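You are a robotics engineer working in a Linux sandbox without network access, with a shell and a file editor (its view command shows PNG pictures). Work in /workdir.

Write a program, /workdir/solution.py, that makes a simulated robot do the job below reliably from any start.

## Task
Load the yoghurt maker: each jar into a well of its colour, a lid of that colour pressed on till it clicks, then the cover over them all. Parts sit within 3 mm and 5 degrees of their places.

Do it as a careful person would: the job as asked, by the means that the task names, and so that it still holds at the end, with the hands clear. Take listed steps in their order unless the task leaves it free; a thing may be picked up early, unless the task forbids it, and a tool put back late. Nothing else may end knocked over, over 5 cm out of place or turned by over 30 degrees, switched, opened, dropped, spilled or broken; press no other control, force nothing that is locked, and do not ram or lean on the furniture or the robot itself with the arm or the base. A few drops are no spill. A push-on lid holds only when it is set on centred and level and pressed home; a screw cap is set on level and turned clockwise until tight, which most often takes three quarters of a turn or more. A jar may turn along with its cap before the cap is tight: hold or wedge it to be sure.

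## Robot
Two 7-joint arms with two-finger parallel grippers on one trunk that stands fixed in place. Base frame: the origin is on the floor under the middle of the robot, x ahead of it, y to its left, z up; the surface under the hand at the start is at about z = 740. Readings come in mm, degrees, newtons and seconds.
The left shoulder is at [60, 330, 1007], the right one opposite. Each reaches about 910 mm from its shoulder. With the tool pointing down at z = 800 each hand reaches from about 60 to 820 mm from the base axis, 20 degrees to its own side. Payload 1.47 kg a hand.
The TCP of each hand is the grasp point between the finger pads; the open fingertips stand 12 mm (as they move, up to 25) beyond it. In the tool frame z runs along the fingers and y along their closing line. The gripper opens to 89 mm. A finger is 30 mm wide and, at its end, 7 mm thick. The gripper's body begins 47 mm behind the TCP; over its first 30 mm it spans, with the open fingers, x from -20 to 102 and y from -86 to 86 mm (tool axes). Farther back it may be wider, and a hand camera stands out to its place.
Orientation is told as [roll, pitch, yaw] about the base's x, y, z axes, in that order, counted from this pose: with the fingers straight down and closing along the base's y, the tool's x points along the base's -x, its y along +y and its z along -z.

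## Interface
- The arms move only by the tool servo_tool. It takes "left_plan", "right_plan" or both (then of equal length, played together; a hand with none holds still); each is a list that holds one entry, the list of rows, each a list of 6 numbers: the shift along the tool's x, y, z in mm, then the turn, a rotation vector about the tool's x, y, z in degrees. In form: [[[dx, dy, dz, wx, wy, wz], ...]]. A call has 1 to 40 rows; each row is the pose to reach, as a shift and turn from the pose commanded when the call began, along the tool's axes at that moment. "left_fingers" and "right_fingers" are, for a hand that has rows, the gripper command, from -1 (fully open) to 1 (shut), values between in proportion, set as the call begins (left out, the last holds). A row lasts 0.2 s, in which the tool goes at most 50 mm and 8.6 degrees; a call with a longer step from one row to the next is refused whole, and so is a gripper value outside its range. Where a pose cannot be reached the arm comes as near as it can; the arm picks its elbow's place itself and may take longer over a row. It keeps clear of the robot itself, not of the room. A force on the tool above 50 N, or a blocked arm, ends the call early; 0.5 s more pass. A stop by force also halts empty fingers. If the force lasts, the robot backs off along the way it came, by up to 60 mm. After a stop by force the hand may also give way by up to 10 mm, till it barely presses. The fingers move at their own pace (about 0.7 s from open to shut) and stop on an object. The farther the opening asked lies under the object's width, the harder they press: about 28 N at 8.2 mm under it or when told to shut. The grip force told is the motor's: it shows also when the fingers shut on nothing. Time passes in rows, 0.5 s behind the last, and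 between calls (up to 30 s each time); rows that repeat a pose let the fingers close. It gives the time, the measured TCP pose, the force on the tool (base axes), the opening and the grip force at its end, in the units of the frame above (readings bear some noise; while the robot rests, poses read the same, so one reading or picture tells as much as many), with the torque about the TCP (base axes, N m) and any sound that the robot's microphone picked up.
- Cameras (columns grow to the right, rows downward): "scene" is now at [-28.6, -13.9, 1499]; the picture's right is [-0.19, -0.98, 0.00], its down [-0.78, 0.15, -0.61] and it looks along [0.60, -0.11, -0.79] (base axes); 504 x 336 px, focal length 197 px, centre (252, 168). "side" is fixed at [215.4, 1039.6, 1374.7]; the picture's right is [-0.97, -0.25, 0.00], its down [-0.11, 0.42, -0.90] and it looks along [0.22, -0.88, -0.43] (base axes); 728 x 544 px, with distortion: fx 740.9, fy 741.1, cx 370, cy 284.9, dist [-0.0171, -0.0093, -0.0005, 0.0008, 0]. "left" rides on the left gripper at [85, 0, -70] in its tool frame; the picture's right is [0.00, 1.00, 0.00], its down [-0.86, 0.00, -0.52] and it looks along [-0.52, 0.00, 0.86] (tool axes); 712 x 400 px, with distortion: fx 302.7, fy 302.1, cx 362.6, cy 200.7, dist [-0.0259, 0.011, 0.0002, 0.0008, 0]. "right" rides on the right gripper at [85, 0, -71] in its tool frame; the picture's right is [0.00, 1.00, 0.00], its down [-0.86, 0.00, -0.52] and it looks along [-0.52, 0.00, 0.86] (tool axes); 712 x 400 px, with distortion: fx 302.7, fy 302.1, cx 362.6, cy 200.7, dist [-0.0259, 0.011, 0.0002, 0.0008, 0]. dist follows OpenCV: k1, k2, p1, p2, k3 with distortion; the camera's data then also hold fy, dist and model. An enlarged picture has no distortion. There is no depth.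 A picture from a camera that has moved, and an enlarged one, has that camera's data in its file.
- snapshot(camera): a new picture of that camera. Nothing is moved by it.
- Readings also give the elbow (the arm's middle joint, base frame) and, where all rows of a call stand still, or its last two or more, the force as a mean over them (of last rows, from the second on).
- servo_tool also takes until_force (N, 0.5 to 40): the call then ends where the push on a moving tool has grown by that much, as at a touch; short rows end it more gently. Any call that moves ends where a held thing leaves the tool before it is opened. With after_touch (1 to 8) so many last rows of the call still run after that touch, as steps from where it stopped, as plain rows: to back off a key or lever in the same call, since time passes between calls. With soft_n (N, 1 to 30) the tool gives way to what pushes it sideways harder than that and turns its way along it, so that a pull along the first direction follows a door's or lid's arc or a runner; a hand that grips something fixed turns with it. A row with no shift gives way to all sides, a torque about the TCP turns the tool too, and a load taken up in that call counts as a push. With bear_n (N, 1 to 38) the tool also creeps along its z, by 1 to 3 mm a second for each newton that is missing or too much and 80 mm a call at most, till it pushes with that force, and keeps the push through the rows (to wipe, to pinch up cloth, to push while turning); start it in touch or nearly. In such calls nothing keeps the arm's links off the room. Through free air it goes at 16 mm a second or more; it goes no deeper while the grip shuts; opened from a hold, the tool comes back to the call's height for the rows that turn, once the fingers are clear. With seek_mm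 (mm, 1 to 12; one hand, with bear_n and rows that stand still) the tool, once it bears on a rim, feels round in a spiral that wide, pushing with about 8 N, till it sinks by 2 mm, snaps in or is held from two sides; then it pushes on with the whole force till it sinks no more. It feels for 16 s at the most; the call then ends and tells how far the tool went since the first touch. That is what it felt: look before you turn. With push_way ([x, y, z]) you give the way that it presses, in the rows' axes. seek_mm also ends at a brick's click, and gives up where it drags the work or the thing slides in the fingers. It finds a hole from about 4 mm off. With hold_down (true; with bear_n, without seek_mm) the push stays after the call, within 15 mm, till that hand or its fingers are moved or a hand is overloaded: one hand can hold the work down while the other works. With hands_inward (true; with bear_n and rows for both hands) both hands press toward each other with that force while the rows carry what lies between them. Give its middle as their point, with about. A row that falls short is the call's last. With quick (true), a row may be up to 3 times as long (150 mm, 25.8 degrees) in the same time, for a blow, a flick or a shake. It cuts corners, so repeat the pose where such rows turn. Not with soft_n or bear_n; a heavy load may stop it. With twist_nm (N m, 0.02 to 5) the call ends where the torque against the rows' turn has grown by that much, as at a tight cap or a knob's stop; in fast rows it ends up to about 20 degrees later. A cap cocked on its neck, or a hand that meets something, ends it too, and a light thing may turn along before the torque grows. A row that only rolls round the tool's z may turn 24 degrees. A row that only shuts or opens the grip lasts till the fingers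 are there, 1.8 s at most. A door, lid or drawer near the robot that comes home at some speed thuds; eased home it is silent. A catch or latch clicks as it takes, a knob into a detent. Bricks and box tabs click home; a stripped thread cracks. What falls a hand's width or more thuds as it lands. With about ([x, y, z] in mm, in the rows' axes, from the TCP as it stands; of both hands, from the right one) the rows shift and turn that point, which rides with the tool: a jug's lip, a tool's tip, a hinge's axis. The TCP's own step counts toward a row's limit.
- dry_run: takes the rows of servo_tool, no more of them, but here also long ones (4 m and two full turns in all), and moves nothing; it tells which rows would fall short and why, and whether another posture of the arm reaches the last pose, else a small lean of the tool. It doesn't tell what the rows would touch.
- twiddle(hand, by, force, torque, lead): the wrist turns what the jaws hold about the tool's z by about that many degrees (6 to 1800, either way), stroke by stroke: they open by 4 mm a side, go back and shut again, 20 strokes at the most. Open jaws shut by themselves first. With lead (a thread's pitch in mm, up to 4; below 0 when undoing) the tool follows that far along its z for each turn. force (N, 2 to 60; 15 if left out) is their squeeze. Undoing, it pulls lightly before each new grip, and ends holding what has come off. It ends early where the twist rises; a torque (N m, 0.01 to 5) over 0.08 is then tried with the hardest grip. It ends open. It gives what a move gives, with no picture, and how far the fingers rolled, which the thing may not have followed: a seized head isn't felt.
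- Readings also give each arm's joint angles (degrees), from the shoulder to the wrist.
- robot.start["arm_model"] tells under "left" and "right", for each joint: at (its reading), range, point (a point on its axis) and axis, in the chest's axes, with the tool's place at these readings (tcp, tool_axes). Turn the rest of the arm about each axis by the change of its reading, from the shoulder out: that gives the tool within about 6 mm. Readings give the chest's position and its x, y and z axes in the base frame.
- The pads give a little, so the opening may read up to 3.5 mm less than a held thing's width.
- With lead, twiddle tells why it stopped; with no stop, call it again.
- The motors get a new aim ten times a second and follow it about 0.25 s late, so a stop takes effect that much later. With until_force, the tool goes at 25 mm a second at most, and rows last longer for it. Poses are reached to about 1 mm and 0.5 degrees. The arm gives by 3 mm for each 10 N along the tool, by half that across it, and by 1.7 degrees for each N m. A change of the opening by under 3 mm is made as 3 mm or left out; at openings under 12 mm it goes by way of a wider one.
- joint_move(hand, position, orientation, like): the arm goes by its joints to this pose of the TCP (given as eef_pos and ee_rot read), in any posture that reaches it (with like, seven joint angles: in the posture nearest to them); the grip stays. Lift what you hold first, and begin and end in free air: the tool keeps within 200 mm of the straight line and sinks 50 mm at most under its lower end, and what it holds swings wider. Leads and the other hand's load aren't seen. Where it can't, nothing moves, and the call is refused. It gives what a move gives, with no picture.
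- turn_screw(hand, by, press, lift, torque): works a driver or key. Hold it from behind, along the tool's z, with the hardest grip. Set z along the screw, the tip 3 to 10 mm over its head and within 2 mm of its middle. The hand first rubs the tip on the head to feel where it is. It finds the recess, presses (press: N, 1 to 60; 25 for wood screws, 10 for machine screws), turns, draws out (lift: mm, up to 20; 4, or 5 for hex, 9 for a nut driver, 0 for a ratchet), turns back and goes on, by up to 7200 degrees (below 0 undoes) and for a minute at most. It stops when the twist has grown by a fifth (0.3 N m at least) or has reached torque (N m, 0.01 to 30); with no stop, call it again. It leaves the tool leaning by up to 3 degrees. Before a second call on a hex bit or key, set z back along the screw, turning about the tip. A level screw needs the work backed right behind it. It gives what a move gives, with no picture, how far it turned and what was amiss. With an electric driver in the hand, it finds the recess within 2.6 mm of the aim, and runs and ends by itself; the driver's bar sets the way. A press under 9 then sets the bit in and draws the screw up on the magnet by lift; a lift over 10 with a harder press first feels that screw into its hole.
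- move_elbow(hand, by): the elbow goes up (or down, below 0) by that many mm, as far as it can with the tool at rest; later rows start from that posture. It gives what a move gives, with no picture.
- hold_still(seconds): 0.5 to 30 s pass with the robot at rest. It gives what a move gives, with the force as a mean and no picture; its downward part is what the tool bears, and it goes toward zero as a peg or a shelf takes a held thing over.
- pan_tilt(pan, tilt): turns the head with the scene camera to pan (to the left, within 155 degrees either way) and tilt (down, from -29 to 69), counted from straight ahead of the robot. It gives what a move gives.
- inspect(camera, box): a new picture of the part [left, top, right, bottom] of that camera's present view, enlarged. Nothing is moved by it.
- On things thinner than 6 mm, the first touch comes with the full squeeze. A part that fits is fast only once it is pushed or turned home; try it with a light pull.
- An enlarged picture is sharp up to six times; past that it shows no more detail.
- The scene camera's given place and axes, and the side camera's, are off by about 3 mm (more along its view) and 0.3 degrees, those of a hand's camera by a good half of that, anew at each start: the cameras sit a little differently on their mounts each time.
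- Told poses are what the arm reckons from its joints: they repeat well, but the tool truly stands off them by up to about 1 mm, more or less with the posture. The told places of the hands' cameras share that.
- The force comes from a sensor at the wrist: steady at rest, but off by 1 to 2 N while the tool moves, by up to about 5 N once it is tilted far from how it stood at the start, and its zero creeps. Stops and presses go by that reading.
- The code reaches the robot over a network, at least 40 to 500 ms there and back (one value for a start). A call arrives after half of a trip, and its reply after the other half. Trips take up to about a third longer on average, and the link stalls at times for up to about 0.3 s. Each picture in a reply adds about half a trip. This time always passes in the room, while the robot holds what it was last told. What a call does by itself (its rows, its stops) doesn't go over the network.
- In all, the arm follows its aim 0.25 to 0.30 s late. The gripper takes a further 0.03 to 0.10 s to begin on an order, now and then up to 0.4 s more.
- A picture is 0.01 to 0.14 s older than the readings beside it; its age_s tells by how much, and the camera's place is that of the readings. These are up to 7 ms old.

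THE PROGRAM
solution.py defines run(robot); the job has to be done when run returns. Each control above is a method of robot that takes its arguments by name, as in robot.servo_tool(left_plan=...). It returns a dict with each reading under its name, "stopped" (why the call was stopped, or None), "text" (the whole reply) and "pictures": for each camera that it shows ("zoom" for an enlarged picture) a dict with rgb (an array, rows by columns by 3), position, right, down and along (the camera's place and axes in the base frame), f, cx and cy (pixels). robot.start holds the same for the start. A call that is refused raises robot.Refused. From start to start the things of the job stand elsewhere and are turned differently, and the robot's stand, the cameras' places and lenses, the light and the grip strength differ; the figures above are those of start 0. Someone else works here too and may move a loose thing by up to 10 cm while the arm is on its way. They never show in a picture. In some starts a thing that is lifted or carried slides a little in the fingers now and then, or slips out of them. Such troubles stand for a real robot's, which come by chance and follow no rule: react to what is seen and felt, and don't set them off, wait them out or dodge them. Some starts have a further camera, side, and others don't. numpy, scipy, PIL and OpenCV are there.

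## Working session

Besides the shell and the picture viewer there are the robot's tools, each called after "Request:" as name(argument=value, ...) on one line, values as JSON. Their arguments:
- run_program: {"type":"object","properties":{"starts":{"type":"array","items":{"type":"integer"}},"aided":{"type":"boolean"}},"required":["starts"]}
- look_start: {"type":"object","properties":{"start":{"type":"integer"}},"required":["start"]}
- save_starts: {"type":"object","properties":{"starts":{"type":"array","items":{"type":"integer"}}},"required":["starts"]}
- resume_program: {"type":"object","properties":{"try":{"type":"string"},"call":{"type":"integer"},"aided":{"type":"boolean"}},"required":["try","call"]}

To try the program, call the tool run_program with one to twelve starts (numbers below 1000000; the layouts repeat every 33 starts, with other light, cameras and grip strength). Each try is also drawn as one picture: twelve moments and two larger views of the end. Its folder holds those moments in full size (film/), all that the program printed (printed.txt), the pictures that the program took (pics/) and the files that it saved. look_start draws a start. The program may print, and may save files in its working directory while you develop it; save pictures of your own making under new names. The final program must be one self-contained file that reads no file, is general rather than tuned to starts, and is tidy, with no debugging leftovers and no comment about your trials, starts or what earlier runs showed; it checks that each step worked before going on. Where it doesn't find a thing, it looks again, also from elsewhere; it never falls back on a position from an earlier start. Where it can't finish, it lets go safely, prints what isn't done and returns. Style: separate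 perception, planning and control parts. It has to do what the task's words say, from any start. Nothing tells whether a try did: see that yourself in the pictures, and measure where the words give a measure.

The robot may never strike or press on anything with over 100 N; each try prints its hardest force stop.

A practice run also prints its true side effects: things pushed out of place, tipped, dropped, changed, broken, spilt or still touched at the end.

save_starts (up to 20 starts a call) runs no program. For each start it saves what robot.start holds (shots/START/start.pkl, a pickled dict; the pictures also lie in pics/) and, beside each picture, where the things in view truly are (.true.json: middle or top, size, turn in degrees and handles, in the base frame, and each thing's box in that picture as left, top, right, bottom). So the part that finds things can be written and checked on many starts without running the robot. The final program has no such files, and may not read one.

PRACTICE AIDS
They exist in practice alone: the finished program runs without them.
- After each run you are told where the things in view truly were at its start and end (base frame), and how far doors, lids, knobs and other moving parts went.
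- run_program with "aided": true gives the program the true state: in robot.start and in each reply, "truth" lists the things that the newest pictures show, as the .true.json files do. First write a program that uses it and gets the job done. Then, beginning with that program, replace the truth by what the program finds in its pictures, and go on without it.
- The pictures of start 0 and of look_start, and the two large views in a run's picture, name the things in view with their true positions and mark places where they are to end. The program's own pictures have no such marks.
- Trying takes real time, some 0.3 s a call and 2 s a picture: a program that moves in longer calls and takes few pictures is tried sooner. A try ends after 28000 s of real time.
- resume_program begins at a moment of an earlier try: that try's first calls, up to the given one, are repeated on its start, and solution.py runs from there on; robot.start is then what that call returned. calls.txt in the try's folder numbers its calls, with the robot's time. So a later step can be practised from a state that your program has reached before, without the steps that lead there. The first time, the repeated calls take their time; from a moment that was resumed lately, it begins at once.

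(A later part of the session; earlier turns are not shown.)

View /workdir/runs/038_start148/film.png

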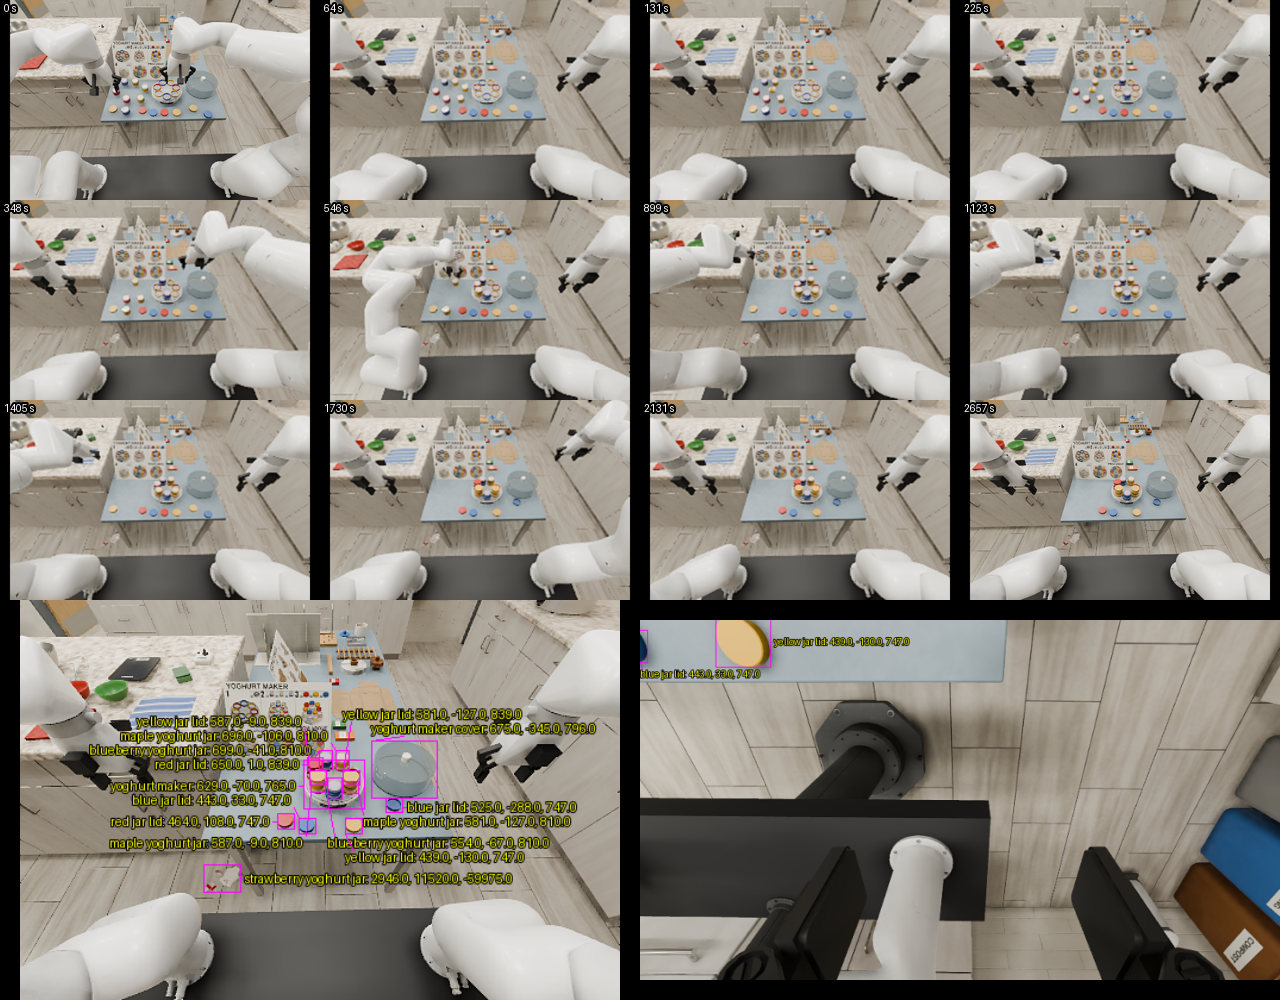

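```bash
cd /workdir && cp solution.py dev/solution_final_v2.py && ls runs/038_start148 runs/038_start148/film; ls runs/038_start148/pics | wc -l; ls runs/038_start148/pics | grep png | head -120 | tr '\n' ' '; cat dev/pc.py
```

```text
runs/038_start148:
calls.txt
film
film.png
pics
printed.txt
solution.py

runs/038_start148/film:
00_0s.png
01_64s.png
02_131s.png
03_225s.png
04_348s.png
05_546s.png
06_899s.png
07_1123s.png
08_1405s.png
09_1730s.png
10_2131s.png
11_2657s.png
1116
000_left.png 000_right.png 000_scene.png 000_side.png 008_left.png 010_left.png 013_left.png 015_left.png 017_left.png 020_left.png 024_right.png 026_right.png 028_right.png 031_right.png 033_right.png 041_left.png 047_left.png 054_left.png 056_left.png 059_left.png 061_left.png 063_left.png 066_left.png 070_right.png 072_right.png 074_right.png 077_right.png 079_right.png 086_left.png 091_left.png 097_left.png 1000_right.png 1002_right.png 1005_right.png 1008_left.png 100_left.png 1010_left.png 1012_left.png 1014_left.png 1016_left.png 1018_left.png 1021_right.png 1023_right.png 1025_right.png 1027_right.png 1029_right.png 1032_left.png 1034_left.png 1036_left.png 1038_left.png 103_left.png 1041_left.png 1043_left.png 1046_right.png 1048_right.png 1050_right.png 1052_right.png 1054_right.png 1057_left.png 1059_left.png 1061_left.png 1063_left.png 1065_left.png 1067_left.png 1070_right.png 1072_right.png 1074_right.png 1076_right.png 1078_right.png 107_left.png 1081_left.png 1083_left.png 1085_left.png 1087_left.png 1089_left.png 1091_left.png 1094_right.png 1097_right.png 1099_right.png 1101_right.png 1103_right.png 1106_left.png 1108_left.png 1110_left.png 1112_left.png 1114_left.png 1116_left.png 1119_right.png 1121_right.png 1123_right.png 1125_right.png 1127_right.png 1130_left.png 1132_left.png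 1134_left.png 1136_left.png 1138_left.png 1140_left.png 1143_right.png 1145_right.png 1147_right.png 1150_right.png 1152_right.png 1155_left.png 1157_left.png 1159_left.png 115_right.png 1161_left.png 1163_left.png 1165_left.png 1168_right.png 1170_right.png 1172_right.png 1174_right.png 1176_right.png 1180_left.png 1182_left.png 1184_left.png 1186_left.png 1188_left.png import glob,sys
from PIL import Image, ImageDraw
def pics(run):
    fs=sorted((f for f in glob.glob(f'{run}/pics/*.png') if not f.split('/')[-1].startswith('000')), key=lambda f:int(f.split('/')[-1].split('_')[0]))
    calls=[int(l.split()[0]) for l in open(f'{run}/calls.txt') if 'snapshot' in l]
    return dict(zip(calls,fs))
def seq(run):
    L=[l.split() for l in open(f'{run}/calls.txt')]
    n=''.join({'servo_tool':'m','snapshot':'P','dry_run':'d','joint_move':'J'}[l[3]] for l in L)
    for i in range(0,len(n),100): print(f'{i+1:5d}', ' '.join(n[j:j+10] for j in range(i,i+100,10)))
def sheet(run, calls, out='/tmp/sheet.png', cols=3, scale=0.66):
    p=pics(run); w,h=int(712*scale),int(400*scale)
    W=Image.new('RGB',(w*cols,h*((len(calls)+cols-1)//cols)))
    for k,c in enumerate(calls):
        c=min(p,key=lambda x:abs(x-c+0.1)); im=Image.open(p[c]).resize((w,h)); ImageDraw.Draw(im).text((4,4),str(c),fill='red'); W.paste(im,(w*(k%cols),h*(k//cols)))
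    W.save(out)
if __name__=='__main__':
    if len(sys.argv)==2: seq(sys.argv[1])
    else: sheet(sys.argv[1],[int(a) for a in sys.argv[2:]])
```

```bash
cd /workdir && python3 dev/pc.py runs/038_start148 | head -4; awk '$2>215 && $2<350' runs/038_start148/calls.txt | awk '{printf "%s:%s:%s ", $1,$2,substr($4,1,2)}'
```

```text
    1 mmmmmPmPmP mPmPmPmmPm PmPmPmPmdd dmPmmmPdmm mmPmPmPmPm PmPmmPmPmP mPmPmdddmP mmmPdmmmPm mPmPmmmPmd ddmmPmmmPd
  101 mmPmmPmPmm mPmdddmmPm mmPdmmmPmm mmmdddmmmP mmmPdmmmPm mmmmmJdddm PmmmPdmmmm PmPmPmPmPm PmmPmPmPmP mPmmPmPmPm
  201 PmPmPmmPmP mPmPmPmmPm PmPmPmPmPm mPmPmPmPmP mdddmPmmmP dmmPmmPmPm mmPmdddmmP mmmPdmmPmm PmPmmmPmdd dmPmmmPdmm
  301 PmmPmPmmmP mdddmPmmmP dmmPmmPmPm mmPmmPmPmP mPmPmPmmPm PmPmPmPmmP mPmPmPmPmP mmPmPmPmPm PmmPmPmPmP mPmPmmPmPm
113:225.4:se 114:225.7:dr 115:226.1:dr 116:226.2:dr 117:229.7:se 118:232.1:se 119:232.1:sn 120:233.7:se 121:237.1:se 122:238.7:se 123:238.8:sn 124:239.2:dr 125:241.1:se 126:245.9:se 127:248.9:se 128:249.0:sn 129:252.5:se 130:254.9:se 131:256.4:se 132:258.2:se 133:259.7:se 134:266.0:dr 135:266.3:dr 136:266.5:dr 137:267.7:se 138:269.9:se 139:272.7:se 140:272.8:sn 141:274.7:se 142:278.1:se 143:279.8:se 144:279.8:sn 145:280.3:dr 146:282.3:se 147:286.9:se 148:290.2:se 149:290.2:sn 150:293.7:se 151:295.9:se 152:297.5:se 153:299.3:se 154:300.8:se 155:306.3:se 156:308.1:jo 157:308.3:dr 158:308.6:dr 159:308.7:dr 160:311.7:se 161:311.8:sn 162:313.1:se 163:316.5:se 164:318.3:se 165:318.4:sn 166:318.7:dr 167:320.3:se 168:321.7:se 169:325.1:se 170:327.8:se 171:327.8:sn 172:329.5:se 173:329.6:sn 174:331.6:se 175:331.7:sn 176:333.4:se 177:333.4:sn 178:335.5:se 179:335.6:sn 180:337.2:se 181:337.3:sn 182:340.2:se 183:342.6:se 184:342.7:sn 185:344.5:se 186:344.6:sn 187:346.5:se 188:346.5:sn 189:348.2:se 190:348.3:sn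 
```

```bash
cd /workdir && python3 dev/pc.py runs/038_start148 119 123 128 140 144 149 161 165 171 173 179 181
```

```text
(no output)
```

View /tmp/sheet.png

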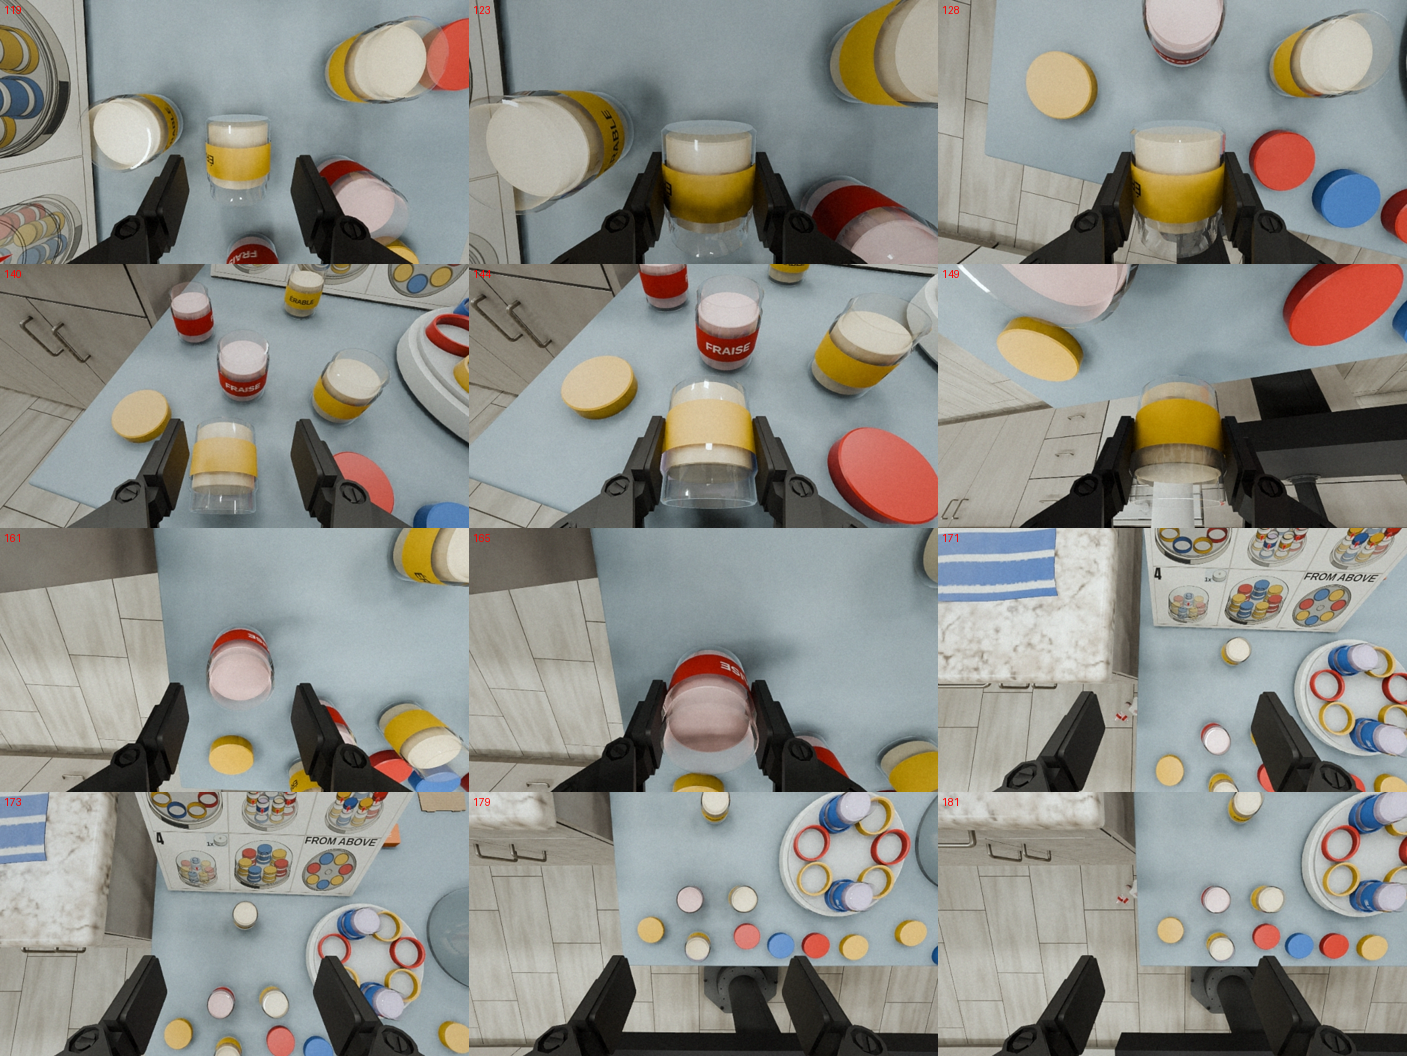

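Request:
run_program(starts=[157,158,159,160,161,162,163,164,165,166,167,168])

```text
start 157: the program ran to its end; ended at 790 s after 467 calls; force stops 0; side effects: none; picture: runs/039_start157/film.png
truly, at the start (base frame, mm): yoghurt maker middle [682.0, -47.0, 765.0], turned -88.0 degrees; blueberry yoghurt jar middle [676.0, 272.0, 772.0], turned 6.0 degrees; maple yoghurt jar middle [515.0, 235.0, 772.0], turned 4.0 degrees; strawberry yoghurt jar middle [597.0, 296.0, 772.0], turned -86.0 degrees; maple yoghurt jar middle [756.0, 136.0, 772.0], turned 169.0 degrees; blueberry yoghurt jar middle [516.0, 308.0, 772.0], turned -172.0 degrees; strawberry yoghurt jar middle [668.0, 125.0, 772.0], turned -86.0 degrees; maple yoghurt jar middle [582.0, 154.0, 772.0], turned -135.0 degrees; yoghurt maker cover middle [684.0, -319.0, 796.0], turned -96.0 degrees; blue jar lid middle [481.0, 45.0, 747.0], turned -91.0 degrees; yellow jar lid middle [512.0, -205.0, 747.0], turned 3.0 degrees; red jar lid middle [506.0, -45.0, 747.0], turned 4.0 degrees; yellow jar lid middle [773.0, 250.0, 747.0], turned 94.0 degrees; blue jar lid middle [495.0, -354.0, 747.0], turned -60.0 degrees; red jar lid middle [474.0, 155.0, 747.0], turned -15.0 degrees; yellow jar lid middle [497.0, -122.0, 747.0], turned 5.0 degrees
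truly, at the end (base frame, mm): yoghurt maker middle [683.0, -47.0, 765.0], turned -88.0 degrees; blueberry yoghurt jar middle [608.0, -51.0, 810.0], turned -23.0 degrees; maple yoghurt jar middle [634.0, 10.0, 810.0], turned -6.0 degrees; strawberry yoghurt jar middle [697.0, 26.0, 810.0], turned -89.0 degrees; maple yoghurt jar middle [638.0, -109.0, 810.0], turned 147.0 degrees; blueberry yoghurt jar middle [748.0, -12.0, 810.0], turned 139.0 degrees; strawberry yoghurt jar middle [702.0, -119.0, 810.0], turned -105.0 degrees; maple yoghurt jar middle [752.0, -76.0, 810.0], turned -158.0 degrees; yoghurt maker cover middle [683.0, -47.0, 826.0], turned -73.0 degrees; blue jar lid middle [748.0, -12.0, 839.0], turned -109.0 degrees; yellow jar lid middle [634.0, 10.0, 839.0], turned 18.0 degrees; red jar lid middle [697.0, 26.0, 839.0], turned 29.0 degrees; yellow jar lid middle [638.0, -109.0, 839.0], turned 63.0 degrees; blue jar lid middle [608.0, -51.0, 839.0], turned 51.0 degrees; red jar lid middle [702.0, -119.0, 839.0], turned -46.0 degrees; yellow jar lid middle [752.0, -76.0, 839.0], turned 34.0 degrees

start 158: the program ran to its end; ended at 914 s after 474 calls; force stops 0; side effects: none; picture: runs/039_start158/film.png
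truly, at the start (base frame, mm): yoghurt maker middle [630.0, -190.0, 765.0], turned -90.0 degrees; blueberry yoghurt jar middle [593.0, 75.0, 772.0], turned 17.0 degrees; maple yoghurt jar middle [695.0, -27.0, 772.0], turned 0.0 degrees; strawberry yoghurt jar middle [488.0, 162.0, 772.0], turned -144.0 degrees; maple yoghurt jar middle [582.0, -17.0, 772.0], turned -59.0 degrees; blueberry yoghurt jar middle [725.0, 165.0, 772.0], turned 1.0 degrees; strawberry yoghurt jar middle [723.0, 83.0, 772.0], turned -116.0 degrees; maple yoghurt jar middle [622.0, 164.0, 772.0], turned 69.0 degrees; yoghurt maker cover middle [728.0, -480.0, 796.0], turned -88.0 degrees; blue jar lid middle [451.0, -106.0, 747.0], turned -1.0 degrees; yellow jar lid middle [518.0, -391.0, 747.0], turned 15.0 degrees; red jar lid middle [460.0, -187.0, 747.0], turned 12.0 degrees; yellow jar lid middle [447.0, 76.0, 747.0], turned -93.0 degrees; blue jar lid middle [474.0, -501.0, 747.0], turned 8.0 degrees; red jar lid middle [484.0, -16.0, 747.0], turned 35.0 degrees; yellow jar lid middle [465.0, -277.0, 747.0], turned -9.0 degrees
truly, at the end (base frame, mm): yoghurt maker middle [630.0, -190.0, 765.0], turned -90.0 degrees; blueberry yoghurt jar middle [698.0, -158.0, 810.0], turned 34.0 degrees; maple yoghurt jar middle [584.0, -131.0, 810.0], turned 6.0 degrees; strawberry yoghurt jar middle [648.0, -263.0, 810.0], turned 173.0 degrees; maple yoghurt jar middle [584.0, -248.0, 810.0], turned -82.0 degrees; blueberry yoghurt jar middle [556.0, -190.0, 810.0], turned -86.0 degrees; strawberry yoghurt jar middle [647.0, -117.0, 810.0], turned -158.0 degrees; maple yoghurt jar middle [698.0, -221.0, 810.0], turned 47.0 degrees; yoghurt maker cover middle [630.0, -190.0, 826.0],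 turned -62.0 degrees; blue jar lid middle [698.0, -158.0, 839.0], turned -96.0 degrees; yellow jar lid middle [584.0, -131.0, 839.0], turned 48.0 degrees; red jar lid middle [647.0, -117.0, 839.0], turned -23.0 degrees; yellow jar lid middle [698.0, -221.0, 839.0], turned -90.0 degrees; blue jar lid middle [556.0, -190.0, 839.0], turned 107.0 degrees; red jar lid middle [648.0, -263.0, 839.0], turned 5.0 degrees; yellow jar lid middle [584.0, -248.0, 839.0], turned -22.0 degrees

start 159: the program ran to its end; ended at 877 s after 480 calls; force stops 0; side effects: none; picture: runs/039_start159/film.png
truly, at the start (base frame, mm): yoghurt maker middle [633.0, -35.0, 765.0], turned -92.0 degrees; blueberry yoghurt jar middle [636.0, 221.0, 772.0], turned -117.0 degrees; maple yoghurt jar middle [443.0, 247.0, 772.0], turned 105.0 degrees; strawberry yoghurt jar middle [612.0, 303.0, 772.0], turned 11.0 degrees; maple yoghurt jar middle [545.0, 135.0, 772.0], turned -109.0 degrees; blueberry yoghurt jar middle [744.0, 311.0, 772.0], turned -80.0 degrees; strawberry yoghurt jar middle [732.0, 139.0, 772.0], turned -48.0 degrees; maple yoghurt jar middle [554.0, 219.0, 772.0], turned -101.0 degrees; yoghurt maker cover middle [676.0, -309.0, 796.0], turned -88.0 degrees; blue jar lid middle [531.0, 321.0, 747.0], turned 101.0 degrees; yellow jar lid middle [437.0, -242.0, 747.0], turned 1.0 degrees; red jar lid middle [431.0, -23.0, 747.0], turned 13.0 degrees; yellow jar lid middle [451.0, 140.0, 747.0], turned 124.0 degrees; blue jar lid middle [481.0, -335.0, 747.0], turned 82.0 degrees; red jar lid middle [639.0, 135.0, 747.0], turned -94.0 degrees; yellow jar lid middle [450.0, -141.0, 747.0], turned -93.0 degrees
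truly, at the end (base frame, mm): yoghurt maker middle [633.0, -35.0, 765.0], turned -92.0 degrees; blueberry yoghurt jar middle [702.0, -5.0, 810.0], turned -134.0 degrees; maple yoghurt jar middle [700.0, -70.0, 810.0], turned 101.0 degrees; strawberry yoghurt jar middle [653.0, 37.0, 810.0], turned -11.0 degrees; maple yoghurt jar middle [588.0, 25.0, 810.0], turned -118.0 degrees; blueberry yoghurt jar middle [559.0, -33.0, 810.0], turned -50.0 degrees; strawberry yoghurt jar middle [648.0, -108.0, 810.0], turned -69.0 degrees; maple yoghurt jar middle [585.0, -93.0, 810.0], turned -123.0 degrees; yoghurt maker cover middle [634.0, -35.0, 826.0], turned -62.0 degrees; blue jar lid middle [702.0, -5.0, 839.0], turned 44.0 degrees; yellow jar lid middle [700.0, -70.0, 839.0], turned 35.0 degrees; red jar lid middle [648.0, -108.0, 839.0], turned -7.0 degrees; yellow jar lid middle [588.0, 25.0, 839.0], turned 107.0 degrees; blue jar lid middle [559.0, -33.0, 839.0], turned 153.0 degrees; red jar lid middle [653.0, 37.0, 839.0], turned -71.0 degrees; yellow jar lid middle [585.0, -93.0, 839.0], turned -77.0 degrees

start 160: the program ran to its end; ended at 988 s after 466 calls; force stops 0; side effects: none; picture: runs/039_start160/film.png
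truly, at the start (base frame, mm): yoghurt maker middle [587.0, -199.0, 765.0], turned -88.0 degrees; blueberry yoghurt jar middle [670.0, 98.0, 772.0], turned 49.0 degrees; maple yoghurt jar middle [617.0, -6.0, 772.0], turned -72.0 degrees; strawberry yoghurt jar middle [556.0, 172.0, 772.0], turned 179.0 degrees; maple yoghurt jar middle [526.0, -24.0, 772.0], turned 95.0 degrees; blueberry yoghurt jar middle [674.0, 178.0, 772.0], turned -86.0 degrees; strawberry yoghurt jar middle [553.0, 95.0, 772.0], turned -58.0 degrees; maple yoghurt jar middle [445.0, 152.0, 772.0], turned 84.0 degrees; yoghurt maker cover middle [636.0, -463.0, 796.0], turned -91.0 degrees; blue jar lid middle [404.0, -114.0, 747.0], turned -2.0 degrees; yellow jar lid middle [406.0, -350.0, 747.0], turned -135.0 degrees; red jar lid middle [412.0, -190.0, 747.0], turned 0.0 degrees; yellow jar lid middle [399.0, 70.0, 747.0], turned 1.0 degrees; blue jar lid middle [458.0, -447.0, 747.0], turned -163.0 degrees; red jar lid middle [393.0, -21.0, 747.0], turned 171.0 degrees; yellow jar lid middle [384.0, -263.0, 747.0], turned 179.0 degrees
truly, at the end (base frame, mm): yoghurt maker middle [587.0, -199.0, 765.0], turned -88.0 degrees; blueberry yoghurt jar middle [512.0, -202.0, 810.0], turned 5.0 degrees; maple yoghurt jar middle [543.0, -259.0, 810.0], turned -94.0 degrees; strawberry yoghurt jar middle [601.0, -126.0, 810.0], turned 152.0 degrees; maple yoghurt jar middle [539.0, -142.0, 810.0], turned 93.0 degrees; blueberry yoghurt jar middle [654.0, -164.0, 810.0], turned -114.0 degrees; strawberry yoghurt jar middle [607.0, -272.0, 810.0], turned -94.0 degrees; maple yoghurt jar middle [657.0, -230.0, 810.0], turned 88.0 degrees; yoghurt maker cover middle [588.0, -199.0, 826.0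], turned -64.0 degrees; blue jar lid middle [512.0, -202.0, 839.0], turned -24.0 degrees; yellow jar lid middle [543.0, -259.0, 839.0], turned -153.0 degrees; red jar lid middle [601.0, -126.0, 839.0], turned -36.0 degrees; yellow jar lid middle [539.0, -142.0, 839.0], turned -21.0 degrees; blue jar lid middle [654.0, -164.0, 839.0], turned 164.0 degrees; red jar lid middle [607.0, -272.0, 839.0], turned 130.0 degrees; yellow jar lid middle [657.0, -230.0, 839.0], turned -139.0 degrees

start 161: the program ran to its end; ended at 776 s after 466 calls; force stops 0; side effects: none; picture: runs/039_start161/film.png
truly, at the start (base frame, mm): yoghurt maker middle [630.0, -140.0, 765.0], turned -90.0 degrees; blueberry yoghurt jar middle [631.0, 126.0, 772.0], turned -108.0 degrees; maple yoghurt jar middle [688.0, 39.0, 772.0], turned 59.0 degrees; strawberry yoghurt jar middle [521.0, 258.0, 772.0], turned -111.0 degrees; maple yoghurt jar middle [605.0, 32.0, 772.0], turned -77.0 degrees; blueberry yoghurt jar middle [734.0, 207.0, 772.0], turned 89.0 degrees; strawberry yoghurt jar middle [720.0, 125.0, 772.0], turned -73.0 degrees; maple yoghurt jar middle [508.0, 117.0, 772.0], turned -94.0 degrees; yoghurt maker cover middle [703.0, -437.0, 796.0], turned -159.0 degrees; blue jar lid middle [447.0, -54.0, 747.0], turned -87.0 degrees; yellow jar lid middle [450.0, -356.0, 747.0], turned -162.0 degrees; red jar lid middle [449.0, -141.0, 747.0], turned -107.0 degrees; yellow jar lid middle [431.0, 228.0, 747.0], turned 59.0 degrees; blue jar lid middle [478.0, -476.0, 747.0], turned -56.0 degrees; red jar lid middle [467.0, 40.0, 747.0], turned 14.0 degrees; yellow jar lid middle [450.0, -252.0, 747.0], turned -9.0 degrees
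truly, at the end (base frame, mm): yoghurt maker middle [630.0, -140.0, 765.0], turned -90.0 degrees; blueberry yoghurt jar middle [699.0, -107.0, 810.0], turned -127.0 degrees; maple yoghurt jar middle [585.0, -81.0, 810.0], turned 45.0 degrees; strawberry yoghurt jar middle [648.0, -213.0, 810.0], turned -152.0 degrees; maple yoghurt jar middle [699.0, -172.0, 810.0], turned -57.0 degrees; blueberry yoghurt jar middle [556.0, -141.0, 810.0], turned 75.0 degrees; strawberry yoghurt jar middle [648.0, -67.0, 810.0], turned -70.0 degrees; maple yoghurt jar middle [584.0, -198.0, 810.0], turned -125.0 degrees; yoghurt maker cover middle [631.0, -139.0, 826.0], turned -131.0 degrees; blue jar lid middle [556.0, -141.0, 839.0], turned -115.0 degrees; yellow jar lid middle [699.0, -172.0, 839.0], turned -109.0 degrees; red jar lid middle [648.0, -67.0, 839.0], turned -135.0 degrees; yellow jar lid middle [584.0, -198.0, 839.0], turned -24.0 degrees; blue jar lid middle [699.0, -107.0, 839.0], turned -88.0 degrees; red jar lid middle [648.0, -213.0, 839.0], turned -18.0 degrees; yellow jar lid middle [585.0, -81.0, 839.0], turned 6.0 degrees

start 162: the program ran to its end; ended at 959 s after 523 calls; force stops 0; side effects: none; picture: runs/039_start162/film.png
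truly, at the start (base frame, mm): yoghurt maker middle [730.0, -90.0, 765.0], turned -90.0 degrees; blueberry yoghurt jar middle [708.0, 267.0, 772.0], turned -93.0 degrees; maple yoghurt jar middle [819.0, 258.0, 772.0], turned -71.0 degrees; strawberry yoghurt jar middle [623.0, 262.0, 772.0], turned 65.0 degrees; maple yoghurt jar middle [653.0, 89.0, 772.0], turned -109.0 degrees; blueberry yoghurt jar middle [717.0, 178.0, 772.0], turned 153.0 degrees; strawberry yoghurt jar middle [814.0, 142.0, 772.0], turned 16.0 degrees; maple yoghurt jar middle [541.0, 228.0, 772.0], turned 87.0 degrees; yoghurt maker cover middle [881.0, -384.0, 796.0], turned 2.0 degrees; blue jar lid middle [545.0, -2.0, 747.0], turned -98.0 degrees; yellow jar lid middle [692.0, -453.0, 747.0], turned -132.0 degrees; red jar lid middle [557.0, -128.0, 747.0], turned 11.0 degrees; yellow jar lid middle [632.0, 174.0, 747.0], turned -88.0 degrees; blue jar lid middle [532.0, -312.0, 747.0], turned -58.0 degrees; red jar lid middle [560.0, 85.0, 747.0], turned 24.0 degrees; yellow jar lid middle [706.0, -292.0, 747.0], turned 174.0 degrees
truly, at the end (base frame, mm): yoghurt maker middle [730.0, -90.0, 765.0], turned -90.0 degrees; blueberry yoghurt jar middle [656.0, -91.0, 810.0], turned -122.0 degrees; maple yoghurt jar middle [683.0, -149.0, 810.0], turned -134.0 degrees; strawberry yoghurt jar middle [747.0, -162.0, 810.0], turned 33.0 degrees; maple yoghurt jar middle [684.0, -31.0, 810.0], turned -104.0 degrees; blueberry yoghurt jar middle [798.0, -58.0, 810.0], turned 134.0 degrees; strawberry yoghurt jar middle [748.0, -17.0, 810.0], turned 3.0 degrees; maple yoghurt jar middle [798.0, -123.0, 810.0], turned 93.0 degrees; yoghurt maker cover middle [730.0, -89.0, 826.0],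 turned 26.0 degrees; blue jar lid middle [656.0, -91.0, 839.0], turned -52.0 degrees; yellow jar lid middle [684.0, -31.0, 839.0], turned -96.0 degrees; red jar lid middle [748.0, -17.0, 839.0], turned -11.0 degrees; yellow jar lid middle [798.0, -123.0, 839.0], turned -73.0 degrees; blue jar lid middle [798.0, -58.0, 839.0], turned -42.0 degrees; red jar lid middle [747.0, -162.0, 839.0], turned -2.0 degrees; yellow jar lid middle [683.0, -149.0, 839.0], turned 146.0 degrees
Setback: the yellow lid is no longer where it was

start 163: the program ran to its end; ended at 772 s after 464 calls; force stops 0; side effects: none; picture: runs/039_start163/film.png
truly, at the start (base frame, mm): yoghurt maker middle [630.0, -240.0, 765.0], turned -90.0 degrees; blueberry yoghurt jar middle [726.0, -64.0, 772.0], turned -85.0 degrees; maple yoghurt jar middle [644.0, -21.0, 772.0], turned 104.0 degrees; strawberry yoghurt jar middle [646.0, 110.0, 772.0], turned 8.0 degrees; maple yoghurt jar middle [422.0, -27.0, 772.0], turned 78.0 degrees; blueberry yoghurt jar middle [468.0, 159.0, 772.0], turned 84.0 degrees; strawberry yoghurt jar middle [743.0, 23.0, 772.0], turned 52.0 degrees; maple yoghurt jar middle [538.0, 73.0, 772.0], turned -84.0 degrees; yoghurt maker cover middle [667.0, -540.0, 796.0], turned 149.0 degrees; blue jar lid middle [443.0, -162.0, 747.0], turned -1.0 degrees; yellow jar lid middle [448.0, -411.0, 747.0], turned 1.0 degrees; red jar lid middle [449.0, -253.0, 747.0], turned -1.0 degrees; yellow jar lid middle [448.0, 78.0, 747.0], turned -79.0 degrees; blue jar lid middle [443.0, -533.0, 747.0], turned -12.0 degrees; red jar lid middle [512.0, -49.0, 747.0], turned -54.0 degrees; yellow jar lid middle [438.0, -327.0, 747.0], turned 6.0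 degrees
truly, at the end (base frame, mm): yoghurt maker middle [630.0, -240.0, 765.0], turned -90.0 degrees; blueberry yoghurt jar middle [556.0, -240.0, 810.0], turned -96.0 degrees; maple yoghurt jar middle [584.0, -299.0, 810.0], turned 49.0 degrees; strawberry yoghurt jar middle [647.0, -313.0, 810.0], turned -22.0 degrees; maple yoghurt jar middle [584.0, -181.0, 810.0], turned 69.0 degrees; blueberry yoghurt jar middle [699.0, -207.0, 810.0], turned 90.0 degrees; strawberry yoghurt jar middle [647.0, -167.0, 810.0], turned 26.0 degrees; maple yoghurt jar middle [698.0, -272.0, 810.0], turned -119.0 degrees; yoghurt maker cover middle [630.0, -239.0, 826.0], turned 178.0 degrees; blue jar lid middle [699.0, -207.0, 839.0], turned -74.0 degrees; yellow jar lid middle [698.0, -272.0, 839.0], turned 67.0 degrees; red jar lid middle [647.0, -167.0, 839.0], turned -36.0 degrees; yellow jar lid middle [584.0, -181.0, 839.0], turned -100.0 degrees; blue jar lid middle [556.0, -240.0, 839.0], turned 91.0 degrees; red jar lid middle [647.0, -313.0, 839.0], turned -85.0 degrees; yellow jar lid middle [584.0, -299.0, 839.0], turned -17.0 degrees

start 164: the program ran to its end; ended at 941 s after 478 calls; force stops 0; side effects: none; picture: runs/039_start164/film.png
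truly, at the start (base frame, mm): yoghurt maker middle [680.0, -190.0, 765.0], turned -90.0 degrees; blueberry yoghurt jar middle [696.0, 80.0, 772.0], turned 134.0 degrees; maple yoghurt jar middle [788.0, -1.0, 772.0], turned 134.0 degrees; strawberry yoghurt jar middle [525.0, 174.0, 772.0], turned 68.0 degrees; maple yoghurt jar middle [595.0, -6.0, 772.0], turned -106.0 degrees; blueberry yoghurt jar middle [772.0, 207.0, 772.0], turned 167.0 degrees; strawberry yoghurt jar middle [785.0, 102.0, 772.0], turned -112.0 degrees; maple yoghurt jar middle [588.0, 78.0, 772.0], turned -108.0 degrees; yoghurt maker cover middle [744.0, -489.0, 796.0], turned 150.0 degrees; blue jar lid middle [493.0, -94.0, 747.0], turned -8.0 degrees; yellow jar lid middle [506.0, -411.0, 747.0], turned 91.0 degrees; red jar lid middle [498.0, -198.0, 747.0], turned 8.0 degrees; yellow jar lid middle [493.0, 77.0, 747.0], turned -2.0 degrees; blue jar lid middle [538.0, -521.0, 747.0], turned -99.0 degrees; red jar lid middle [492.0, -2.0, 747.0], turned -87.0 degrees; yellow jar lid middle [501.0, -296.0, 747.0], turned 13.0 degrees
truly, at the end (base frame, mm): yoghurt maker middle [680.0, -190.0, 765.0], turned -90.0 degrees; blueberry yoghurt jar middle [748.0, -157.0, 810.0], turned 115.0 degrees; maple yoghurt jar middle [749.0, -223.0, 810.0], turned 178.0 degrees; strawberry yoghurt jar middle [698.0, -263.0, 810.0], turned 26.0 degrees; maple yoghurt jar middle [634.0, -249.0, 810.0], turned -164.0 degrees; blueberry yoghurt jar middle [606.0, -190.0, 810.0], turned 43.0 degrees; strawberry yoghurt jar middle [696.0, -117.0, 810.0], turned -139.0 degrees; maple yoghurt jar middle [634.0, -131.0, 810.0], turned -128.0 degrees; yoghurt maker cover middle [681.0, -189.0, 826.0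], turned 176.0 degrees; blue jar lid middle [606.0, -190.0, 839.0], turned 38.0 degrees; yellow jar lid middle [749.0, -223.0, 839.0], turned 155.0 degrees; red jar lid middle [696.0, -117.0, 839.0], turned -20.0 degrees; yellow jar lid middle [634.0, -131.0, 839.0], turned -21.0 degrees; blue jar lid middle [748.0, -157.0, 839.0], turned -129.0 degrees; red jar lid middle [698.0, -263.0, 839.0], turned -118.0 degrees; yellow jar lid middle [634.0, -249.0, 839.0], turned -17.0 degrees

start 165: the program ran to its end; ended at 915 s after 542 calls; force stops 0; side effects: none; picture: runs/039_start165/film.png
truly, at the start (base frame, mm): yoghurt maker middle [580.0, -152.0, 765.0], turned -92.0 degrees; blueberry yoghurt jar middle [576.0, 103.0, 772.0], turned -176.0 degrees; maple yoghurt jar middle [581.0, 24.0, 772.0], turned -68.0 degrees; strawberry yoghurt jar middle [429.0, 230.0, 772.0], turned 46.0 degrees; maple yoghurt jar middle [486.0, 18.0, 772.0], turned -95.0 degrees; blueberry yoghurt jar middle [682.0, 220.0, 772.0], turned -104.0 degrees; strawberry yoghurt jar middle [683.0, 25.0, 772.0], turned -53.0 degrees; maple yoghurt jar middle [492.0, 103.0, 772.0], turned -107.0 degrees; yoghurt maker cover middle [584.0, -417.0, 796.0], turned -85.0 degrees; blue jar lid middle [591.0, 191.0, 747.0], turned -133.0 degrees; yellow jar lid middle [400.0, -309.0, 747.0], turned 141.0 degrees; red jar lid middle [369.0, -70.0, 747.0], turned -16.0 degrees; yellow jar lid middle [403.0, 147.0, 747.0], turned -177.0 degrees; blue jar lid middle [407.0, -490.0, 747.0], turned 114.0 degrees; red jar lid middle [402.0, 16.0, 747.0], turned 5.0 degrees; yellow jar lid middle [401.0, -221.0, 747.0], turned 171.0 degrees
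truly, at the end (base frame, mm): yoghurt maker middle [580.0, -152.0, 765.0], turned -92.0 degrees; blueberry yoghurt jar middle [650.0, -122.0, 810.0], turned -162.0 degrees; maple yoghurt jar middle [532.0, -209.0, 810.0], turned -87.0 degrees; strawberry yoghurt jar middle [595.0, -226.0, 810.0], turned -91.0 degrees; maple yoghurt jar middle [647.0, -188.0, 810.0], turned -121.0 degrees; blueberry yoghurt jar middle [506.0, -150.0, 810.0], turned -180.0 degrees; strawberry yoghurt jar middle [600.0, -80.0, 810.0], turned -64.0 degrees; maple yoghurt jar middle [537.0, -92.0, 810.0], turned -126.0 degrees; yoghurt maker cover middle [581.0, -152.0, 826.0], turned -57.0 degrees; blue jar lid middle [506.0, -150.0, 839.0], turned 164.0 degrees; yellow jar lid middle [537.0, -92.0, 839.0], turned 164.0 degrees; red jar lid middle [595.0, -226.0, 839.0], turned -46.0 degrees; yellow jar lid middle [647.0, -188.0, 839.0], turned 177.0 degrees; blue jar lid middle [650.0, -122.0, 839.0], turned 88.0 degrees; red jar lid middle [600.0, -80.0, 839.0], turned 16.0 degrees; yellow jar lid middle [532.0, -209.0, 839.0], turned -178.0 degrees
Setback: the red jar slipped out of the fingers
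Setback: the blue jar slipped out of the fingers

start 166: the program ran to its end; ended at 939 s after 481 calls; force stops 0; side effects: none; picture: runs/039_start166/film.png
truly, at the start (base frame, mm): yoghurt maker middle [630.0, -90.0, 765.0], turned -90.0 degrees; blueberry yoghurt jar middle [461.0, 277.0, 772.0], turned 166.0 degrees; maple yoghurt jar middle [714.0, 90.0, 772.0], turned -75.0 degrees; strawberry yoghurt jar middle [550.0, 244.0, 772.0], turned -154.0 degrees; maple yoghurt jar middle [559.0, 73.0, 772.0], turned -2.0 degrees; blueberry yoghurt jar middle [645.0, 272.0, 772.0], turned 89.0 degrees; strawberry yoghurt jar middle [627.0, 160.0, 772.0], turned 19.0 degrees; maple yoghurt jar middle [531.0, 162.0, 772.0], turned -171.0 degrees; yoghurt maker cover middle [695.0, -384.0, 796.0], turned 33.0 degrees; blue jar lid middle [443.0, -11.0, 747.0], turned -13.0 degrees; yellow jar lid middle [470.0, -279.0, 747.0], turned 11.0 degrees; red jar lid middle [446.0, -90.0, 747.0], turned 4.0 degrees; yellow jar lid middle [414.0, 185.0, 747.0], turned 24.0 degrees; blue jar lid middle [463.0, -442.0, 747.0], turned 16.0 degrees; red jar lid middle [464.0, 74.0, 747.0], turned 178.0 degrees; yellow jar lid middle [463.0, -196.0, 747.0], turned -12.0 degrees
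truly, at the end (base frame, mm): yoghurt maker middle [630.0, -90.0, 765.0], turned -90.0 degrees; blueberry yoghurt jar middle [699.0, -57.0, 810.0], turned 132.0 degrees; maple yoghurt jar middle [584.0, -149.0, 810.0], turned -113.0 degrees; strawberry yoghurt jar middle [646.0, -17.0, 810.0], turned -175.0 degrees; maple yoghurt jar middle [584.0, -31.0, 810.0], turned -11.0 degrees; blueberry yoghurt jar middle [556.0, -90.0, 810.0], turned 30.0 degrees; strawberry yoghurt jar middle [648.0, -163.0, 810.0], turned -6.0 degrees; maple yoghurt jar middle [699.0, -122.0, 810.0], turned -165.0 degrees; yoghurt maker cover middle [631.0, -89.0, 826.0], turned 61.0 degrees; blue jar lid middle [699.0, -57.0, 839.0], turned -22.0 degrees; yellow jar lid middle [699.0, -122.0, 839.0], turned 57.0 degrees; red jar lid middle [648.0, -163.0, 839.0], turned -12.0 degrees; yellow jar lid middle [584.0, -31.0, 839.0], turned -1.0 degrees; blue jar lid middle [556.0, -90.0, 839.0], turned 107.0 degrees; red jar lid middle [646.0, -17.0, 839.0], turned 136.0 degrees; yellow jar lid middle [584.0, -149.0, 839.0], turned -2.0 degrees

start 167: the program ran to its end; ended at 843 s after 510 calls; force stops 0; side effects: none; picture: runs/039_start167/film.png
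truly, at the start (base frame, mm): yoghurt maker middle [639.0, -189.0, 765.0], turned -90.0 degrees; blueberry yoghurt jar middle [449.0, 146.0, 772.0], turned -6.0 degrees; maple yoghurt jar middle [731.0, -11.0, 772.0], turned -16.0 degrees; strawberry yoghurt jar middle [522.0, 176.0, 772.0], turned 99.0 degrees; maple yoghurt jar middle [631.0, -28.0, 772.0], turned -88.0 degrees; blueberry yoghurt jar middle [717.0, 181.0, 772.0], turned 106.0 degrees; strawberry yoghurt jar middle [641.0, 79.0, 772.0], turned 163.0 degrees; maple yoghurt jar middle [639.0, 165.0, 772.0], turned 96.0 degrees; yoghurt maker cover middle [690.0, -459.0, 796.0], turned -81.0 degrees; blue jar lid middle [440.0, -51.0, 747.0], turned 1.0 degrees; yellow jar lid middle [456.0, -404.0, 747.0], turned 103.0 degrees; red jar lid middle [449.0, -177.0, 747.0], turned -24.0 degrees; yellow jar lid middle [536.0, 82.0, 747.0], turned -152.0 degrees; blue jar lid middle [474.0, -516.0, 747.0], turned -109.0 degrees; red jar lid middle [524.0, -16.0, 747.0], turned -141.0 degrees; yellow jar lid middle [442.0, -288.0, 747.0], turned 3.0 degrees
truly, at the end (base frame, mm): yoghurt maker middle [639.0, -189.0, 765.0], turned -90.0 degrees; blueberry yoghurt jar middle [565.0, -188.0, 810.0], turned -26.0 degrees; maple yoghurt jar middle [708.0, -222.0, 810.0], turned 33.0 degrees; strawberry yoghurt jar middle [657.0, -262.0, 810.0], turned 58.0 degrees; maple yoghurt jar middle [594.0, -248.0, 810.0], turned -177.0 degrees; blueberry yoghurt jar middle [708.0, -157.0, 810.0], turned 22.0 degrees; strawberry yoghurt jar middle [656.0, -116.0, 810.0], turned 167.0 degrees; maple yoghurt jar middle [594.0, -131.0, 810.0], turned 62.0 degrees; yoghurt maker cover middle [640.0, -189.0, 826.0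], turned -55.0 degrees; blue jar lid middle [565.0, -188.0, 839.0], turned 41.0 degrees; yellow jar lid middle [594.0, -131.0, 839.0], turned 144.0 degrees; red jar lid middle [656.0, -116.0, 839.0], turned -46.0 degrees; yellow jar lid middle [594.0, -248.0, 839.0], turned 141.0 degrees; blue jar lid middle [708.0, -157.0, 839.0], turned -135.0 degrees; red jar lid middle [657.0, -262.0, 839.0], turned -168.0 degrees; yellow jar lid middle [708.0, -222.0, 839.0], turned 51.0 degrees
Setback: the red jar is no longer where it was

start 168: the program ran to its end; ended at 772 s after 477 calls; force stops 0; side effects: none; picture: runs/039_start168/film.png
truly, at the start (base frame, mm): yoghurt maker middle [573.0, -242.0, 765.0], turned -90.0 degrees; blueberry yoghurt jar middle [647.0, -61.0, 772.0], turned -132.0 degrees; maple yoghurt jar middle [517.0, 66.0, 772.0], turned 97.0 degrees; strawberry yoghurt jar middle [469.0, 171.0, 772.0], turned -60.0 degrees; maple yoghurt jar middle [382.0, 100.0, 772.0], turned 58.0 degrees; blueberry yoghurt jar middle [656.0, 123.0, 772.0], turned 52.0 degrees; strawberry yoghurt jar middle [654.0, 27.0, 772.0], turned -70.0 degrees; maple yoghurt jar middle [561.0, -18.0, 772.0], turned -76.0 degrees; yoghurt maker cover middle [643.0, -538.0, 796.0], turned 25.0 degrees; blue jar lid middle [402.0, -158.0, 747.0], turned -3.0 degrees; yellow jar lid middle [392.0, -418.0, 747.0], turned -32.0 degrees; red jar lid middle [381.0, -245.0, 747.0], turned -143.0 degrees; yellow jar lid middle [410.0, 19.0, 747.0], turned 1.0 degrees; blue jar lid middle [418.0, -553.0, 747.0], turned -52.0 degrees; red jar lid middle [452.0, -60.0, 747.0], turned 4.0 degrees; yellow jar lid middle [412.0, -325.0, 747.0], turned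 0.0 degrees
truly, at the end (base frame, mm): yoghurt maker middle [573.0, -242.0, 765.0], turned -90.0 degrees; blueberry yoghurt jar middle [641.0, -209.0, 810.0], turned -100.0 degrees; maple yoghurt jar middle [527.0, -182.0, 810.0], turned 84.0 degrees; strawberry yoghurt jar middle [590.0, -168.0, 810.0], turned -114.0 degrees; maple yoghurt jar middle [527.0, -300.0, 810.0], turned -27.0 degrees; blueberry yoghurt jar middle [499.0, -241.0, 810.0], turned 11.0 degrees; strawberry yoghurt jar middle [590.0, -314.0, 810.0], turned -99.0 degrees; maple yoghurt jar middle [642.0, -274.0, 810.0], turned -102.0 degrees; yoghurt maker cover middle [573.0, -241.0, 826.0], turned 54.0 degrees; blue jar lid middle [499.0, -241.0, 839.0], turned -20.0 degrees; yellow jar lid middle [642.0, -274.0, 839.0], turned 34.0 degrees; red jar lid middle [590.0, -168.0, 839.0], turned -171.0 degrees; yellow jar lid middle [527.0, -182.0, 839.0], turned -16.0 degrees; blue jar lid middle [641.0, -209.0, 839.0], turned -69.0 degrees; red jar lid middle [590.0, -314.0, 839.0], turned -30.0 degrees; yellow jar lid middle [527.0, -300.0, 839.0], turned -7.0 degrees
```

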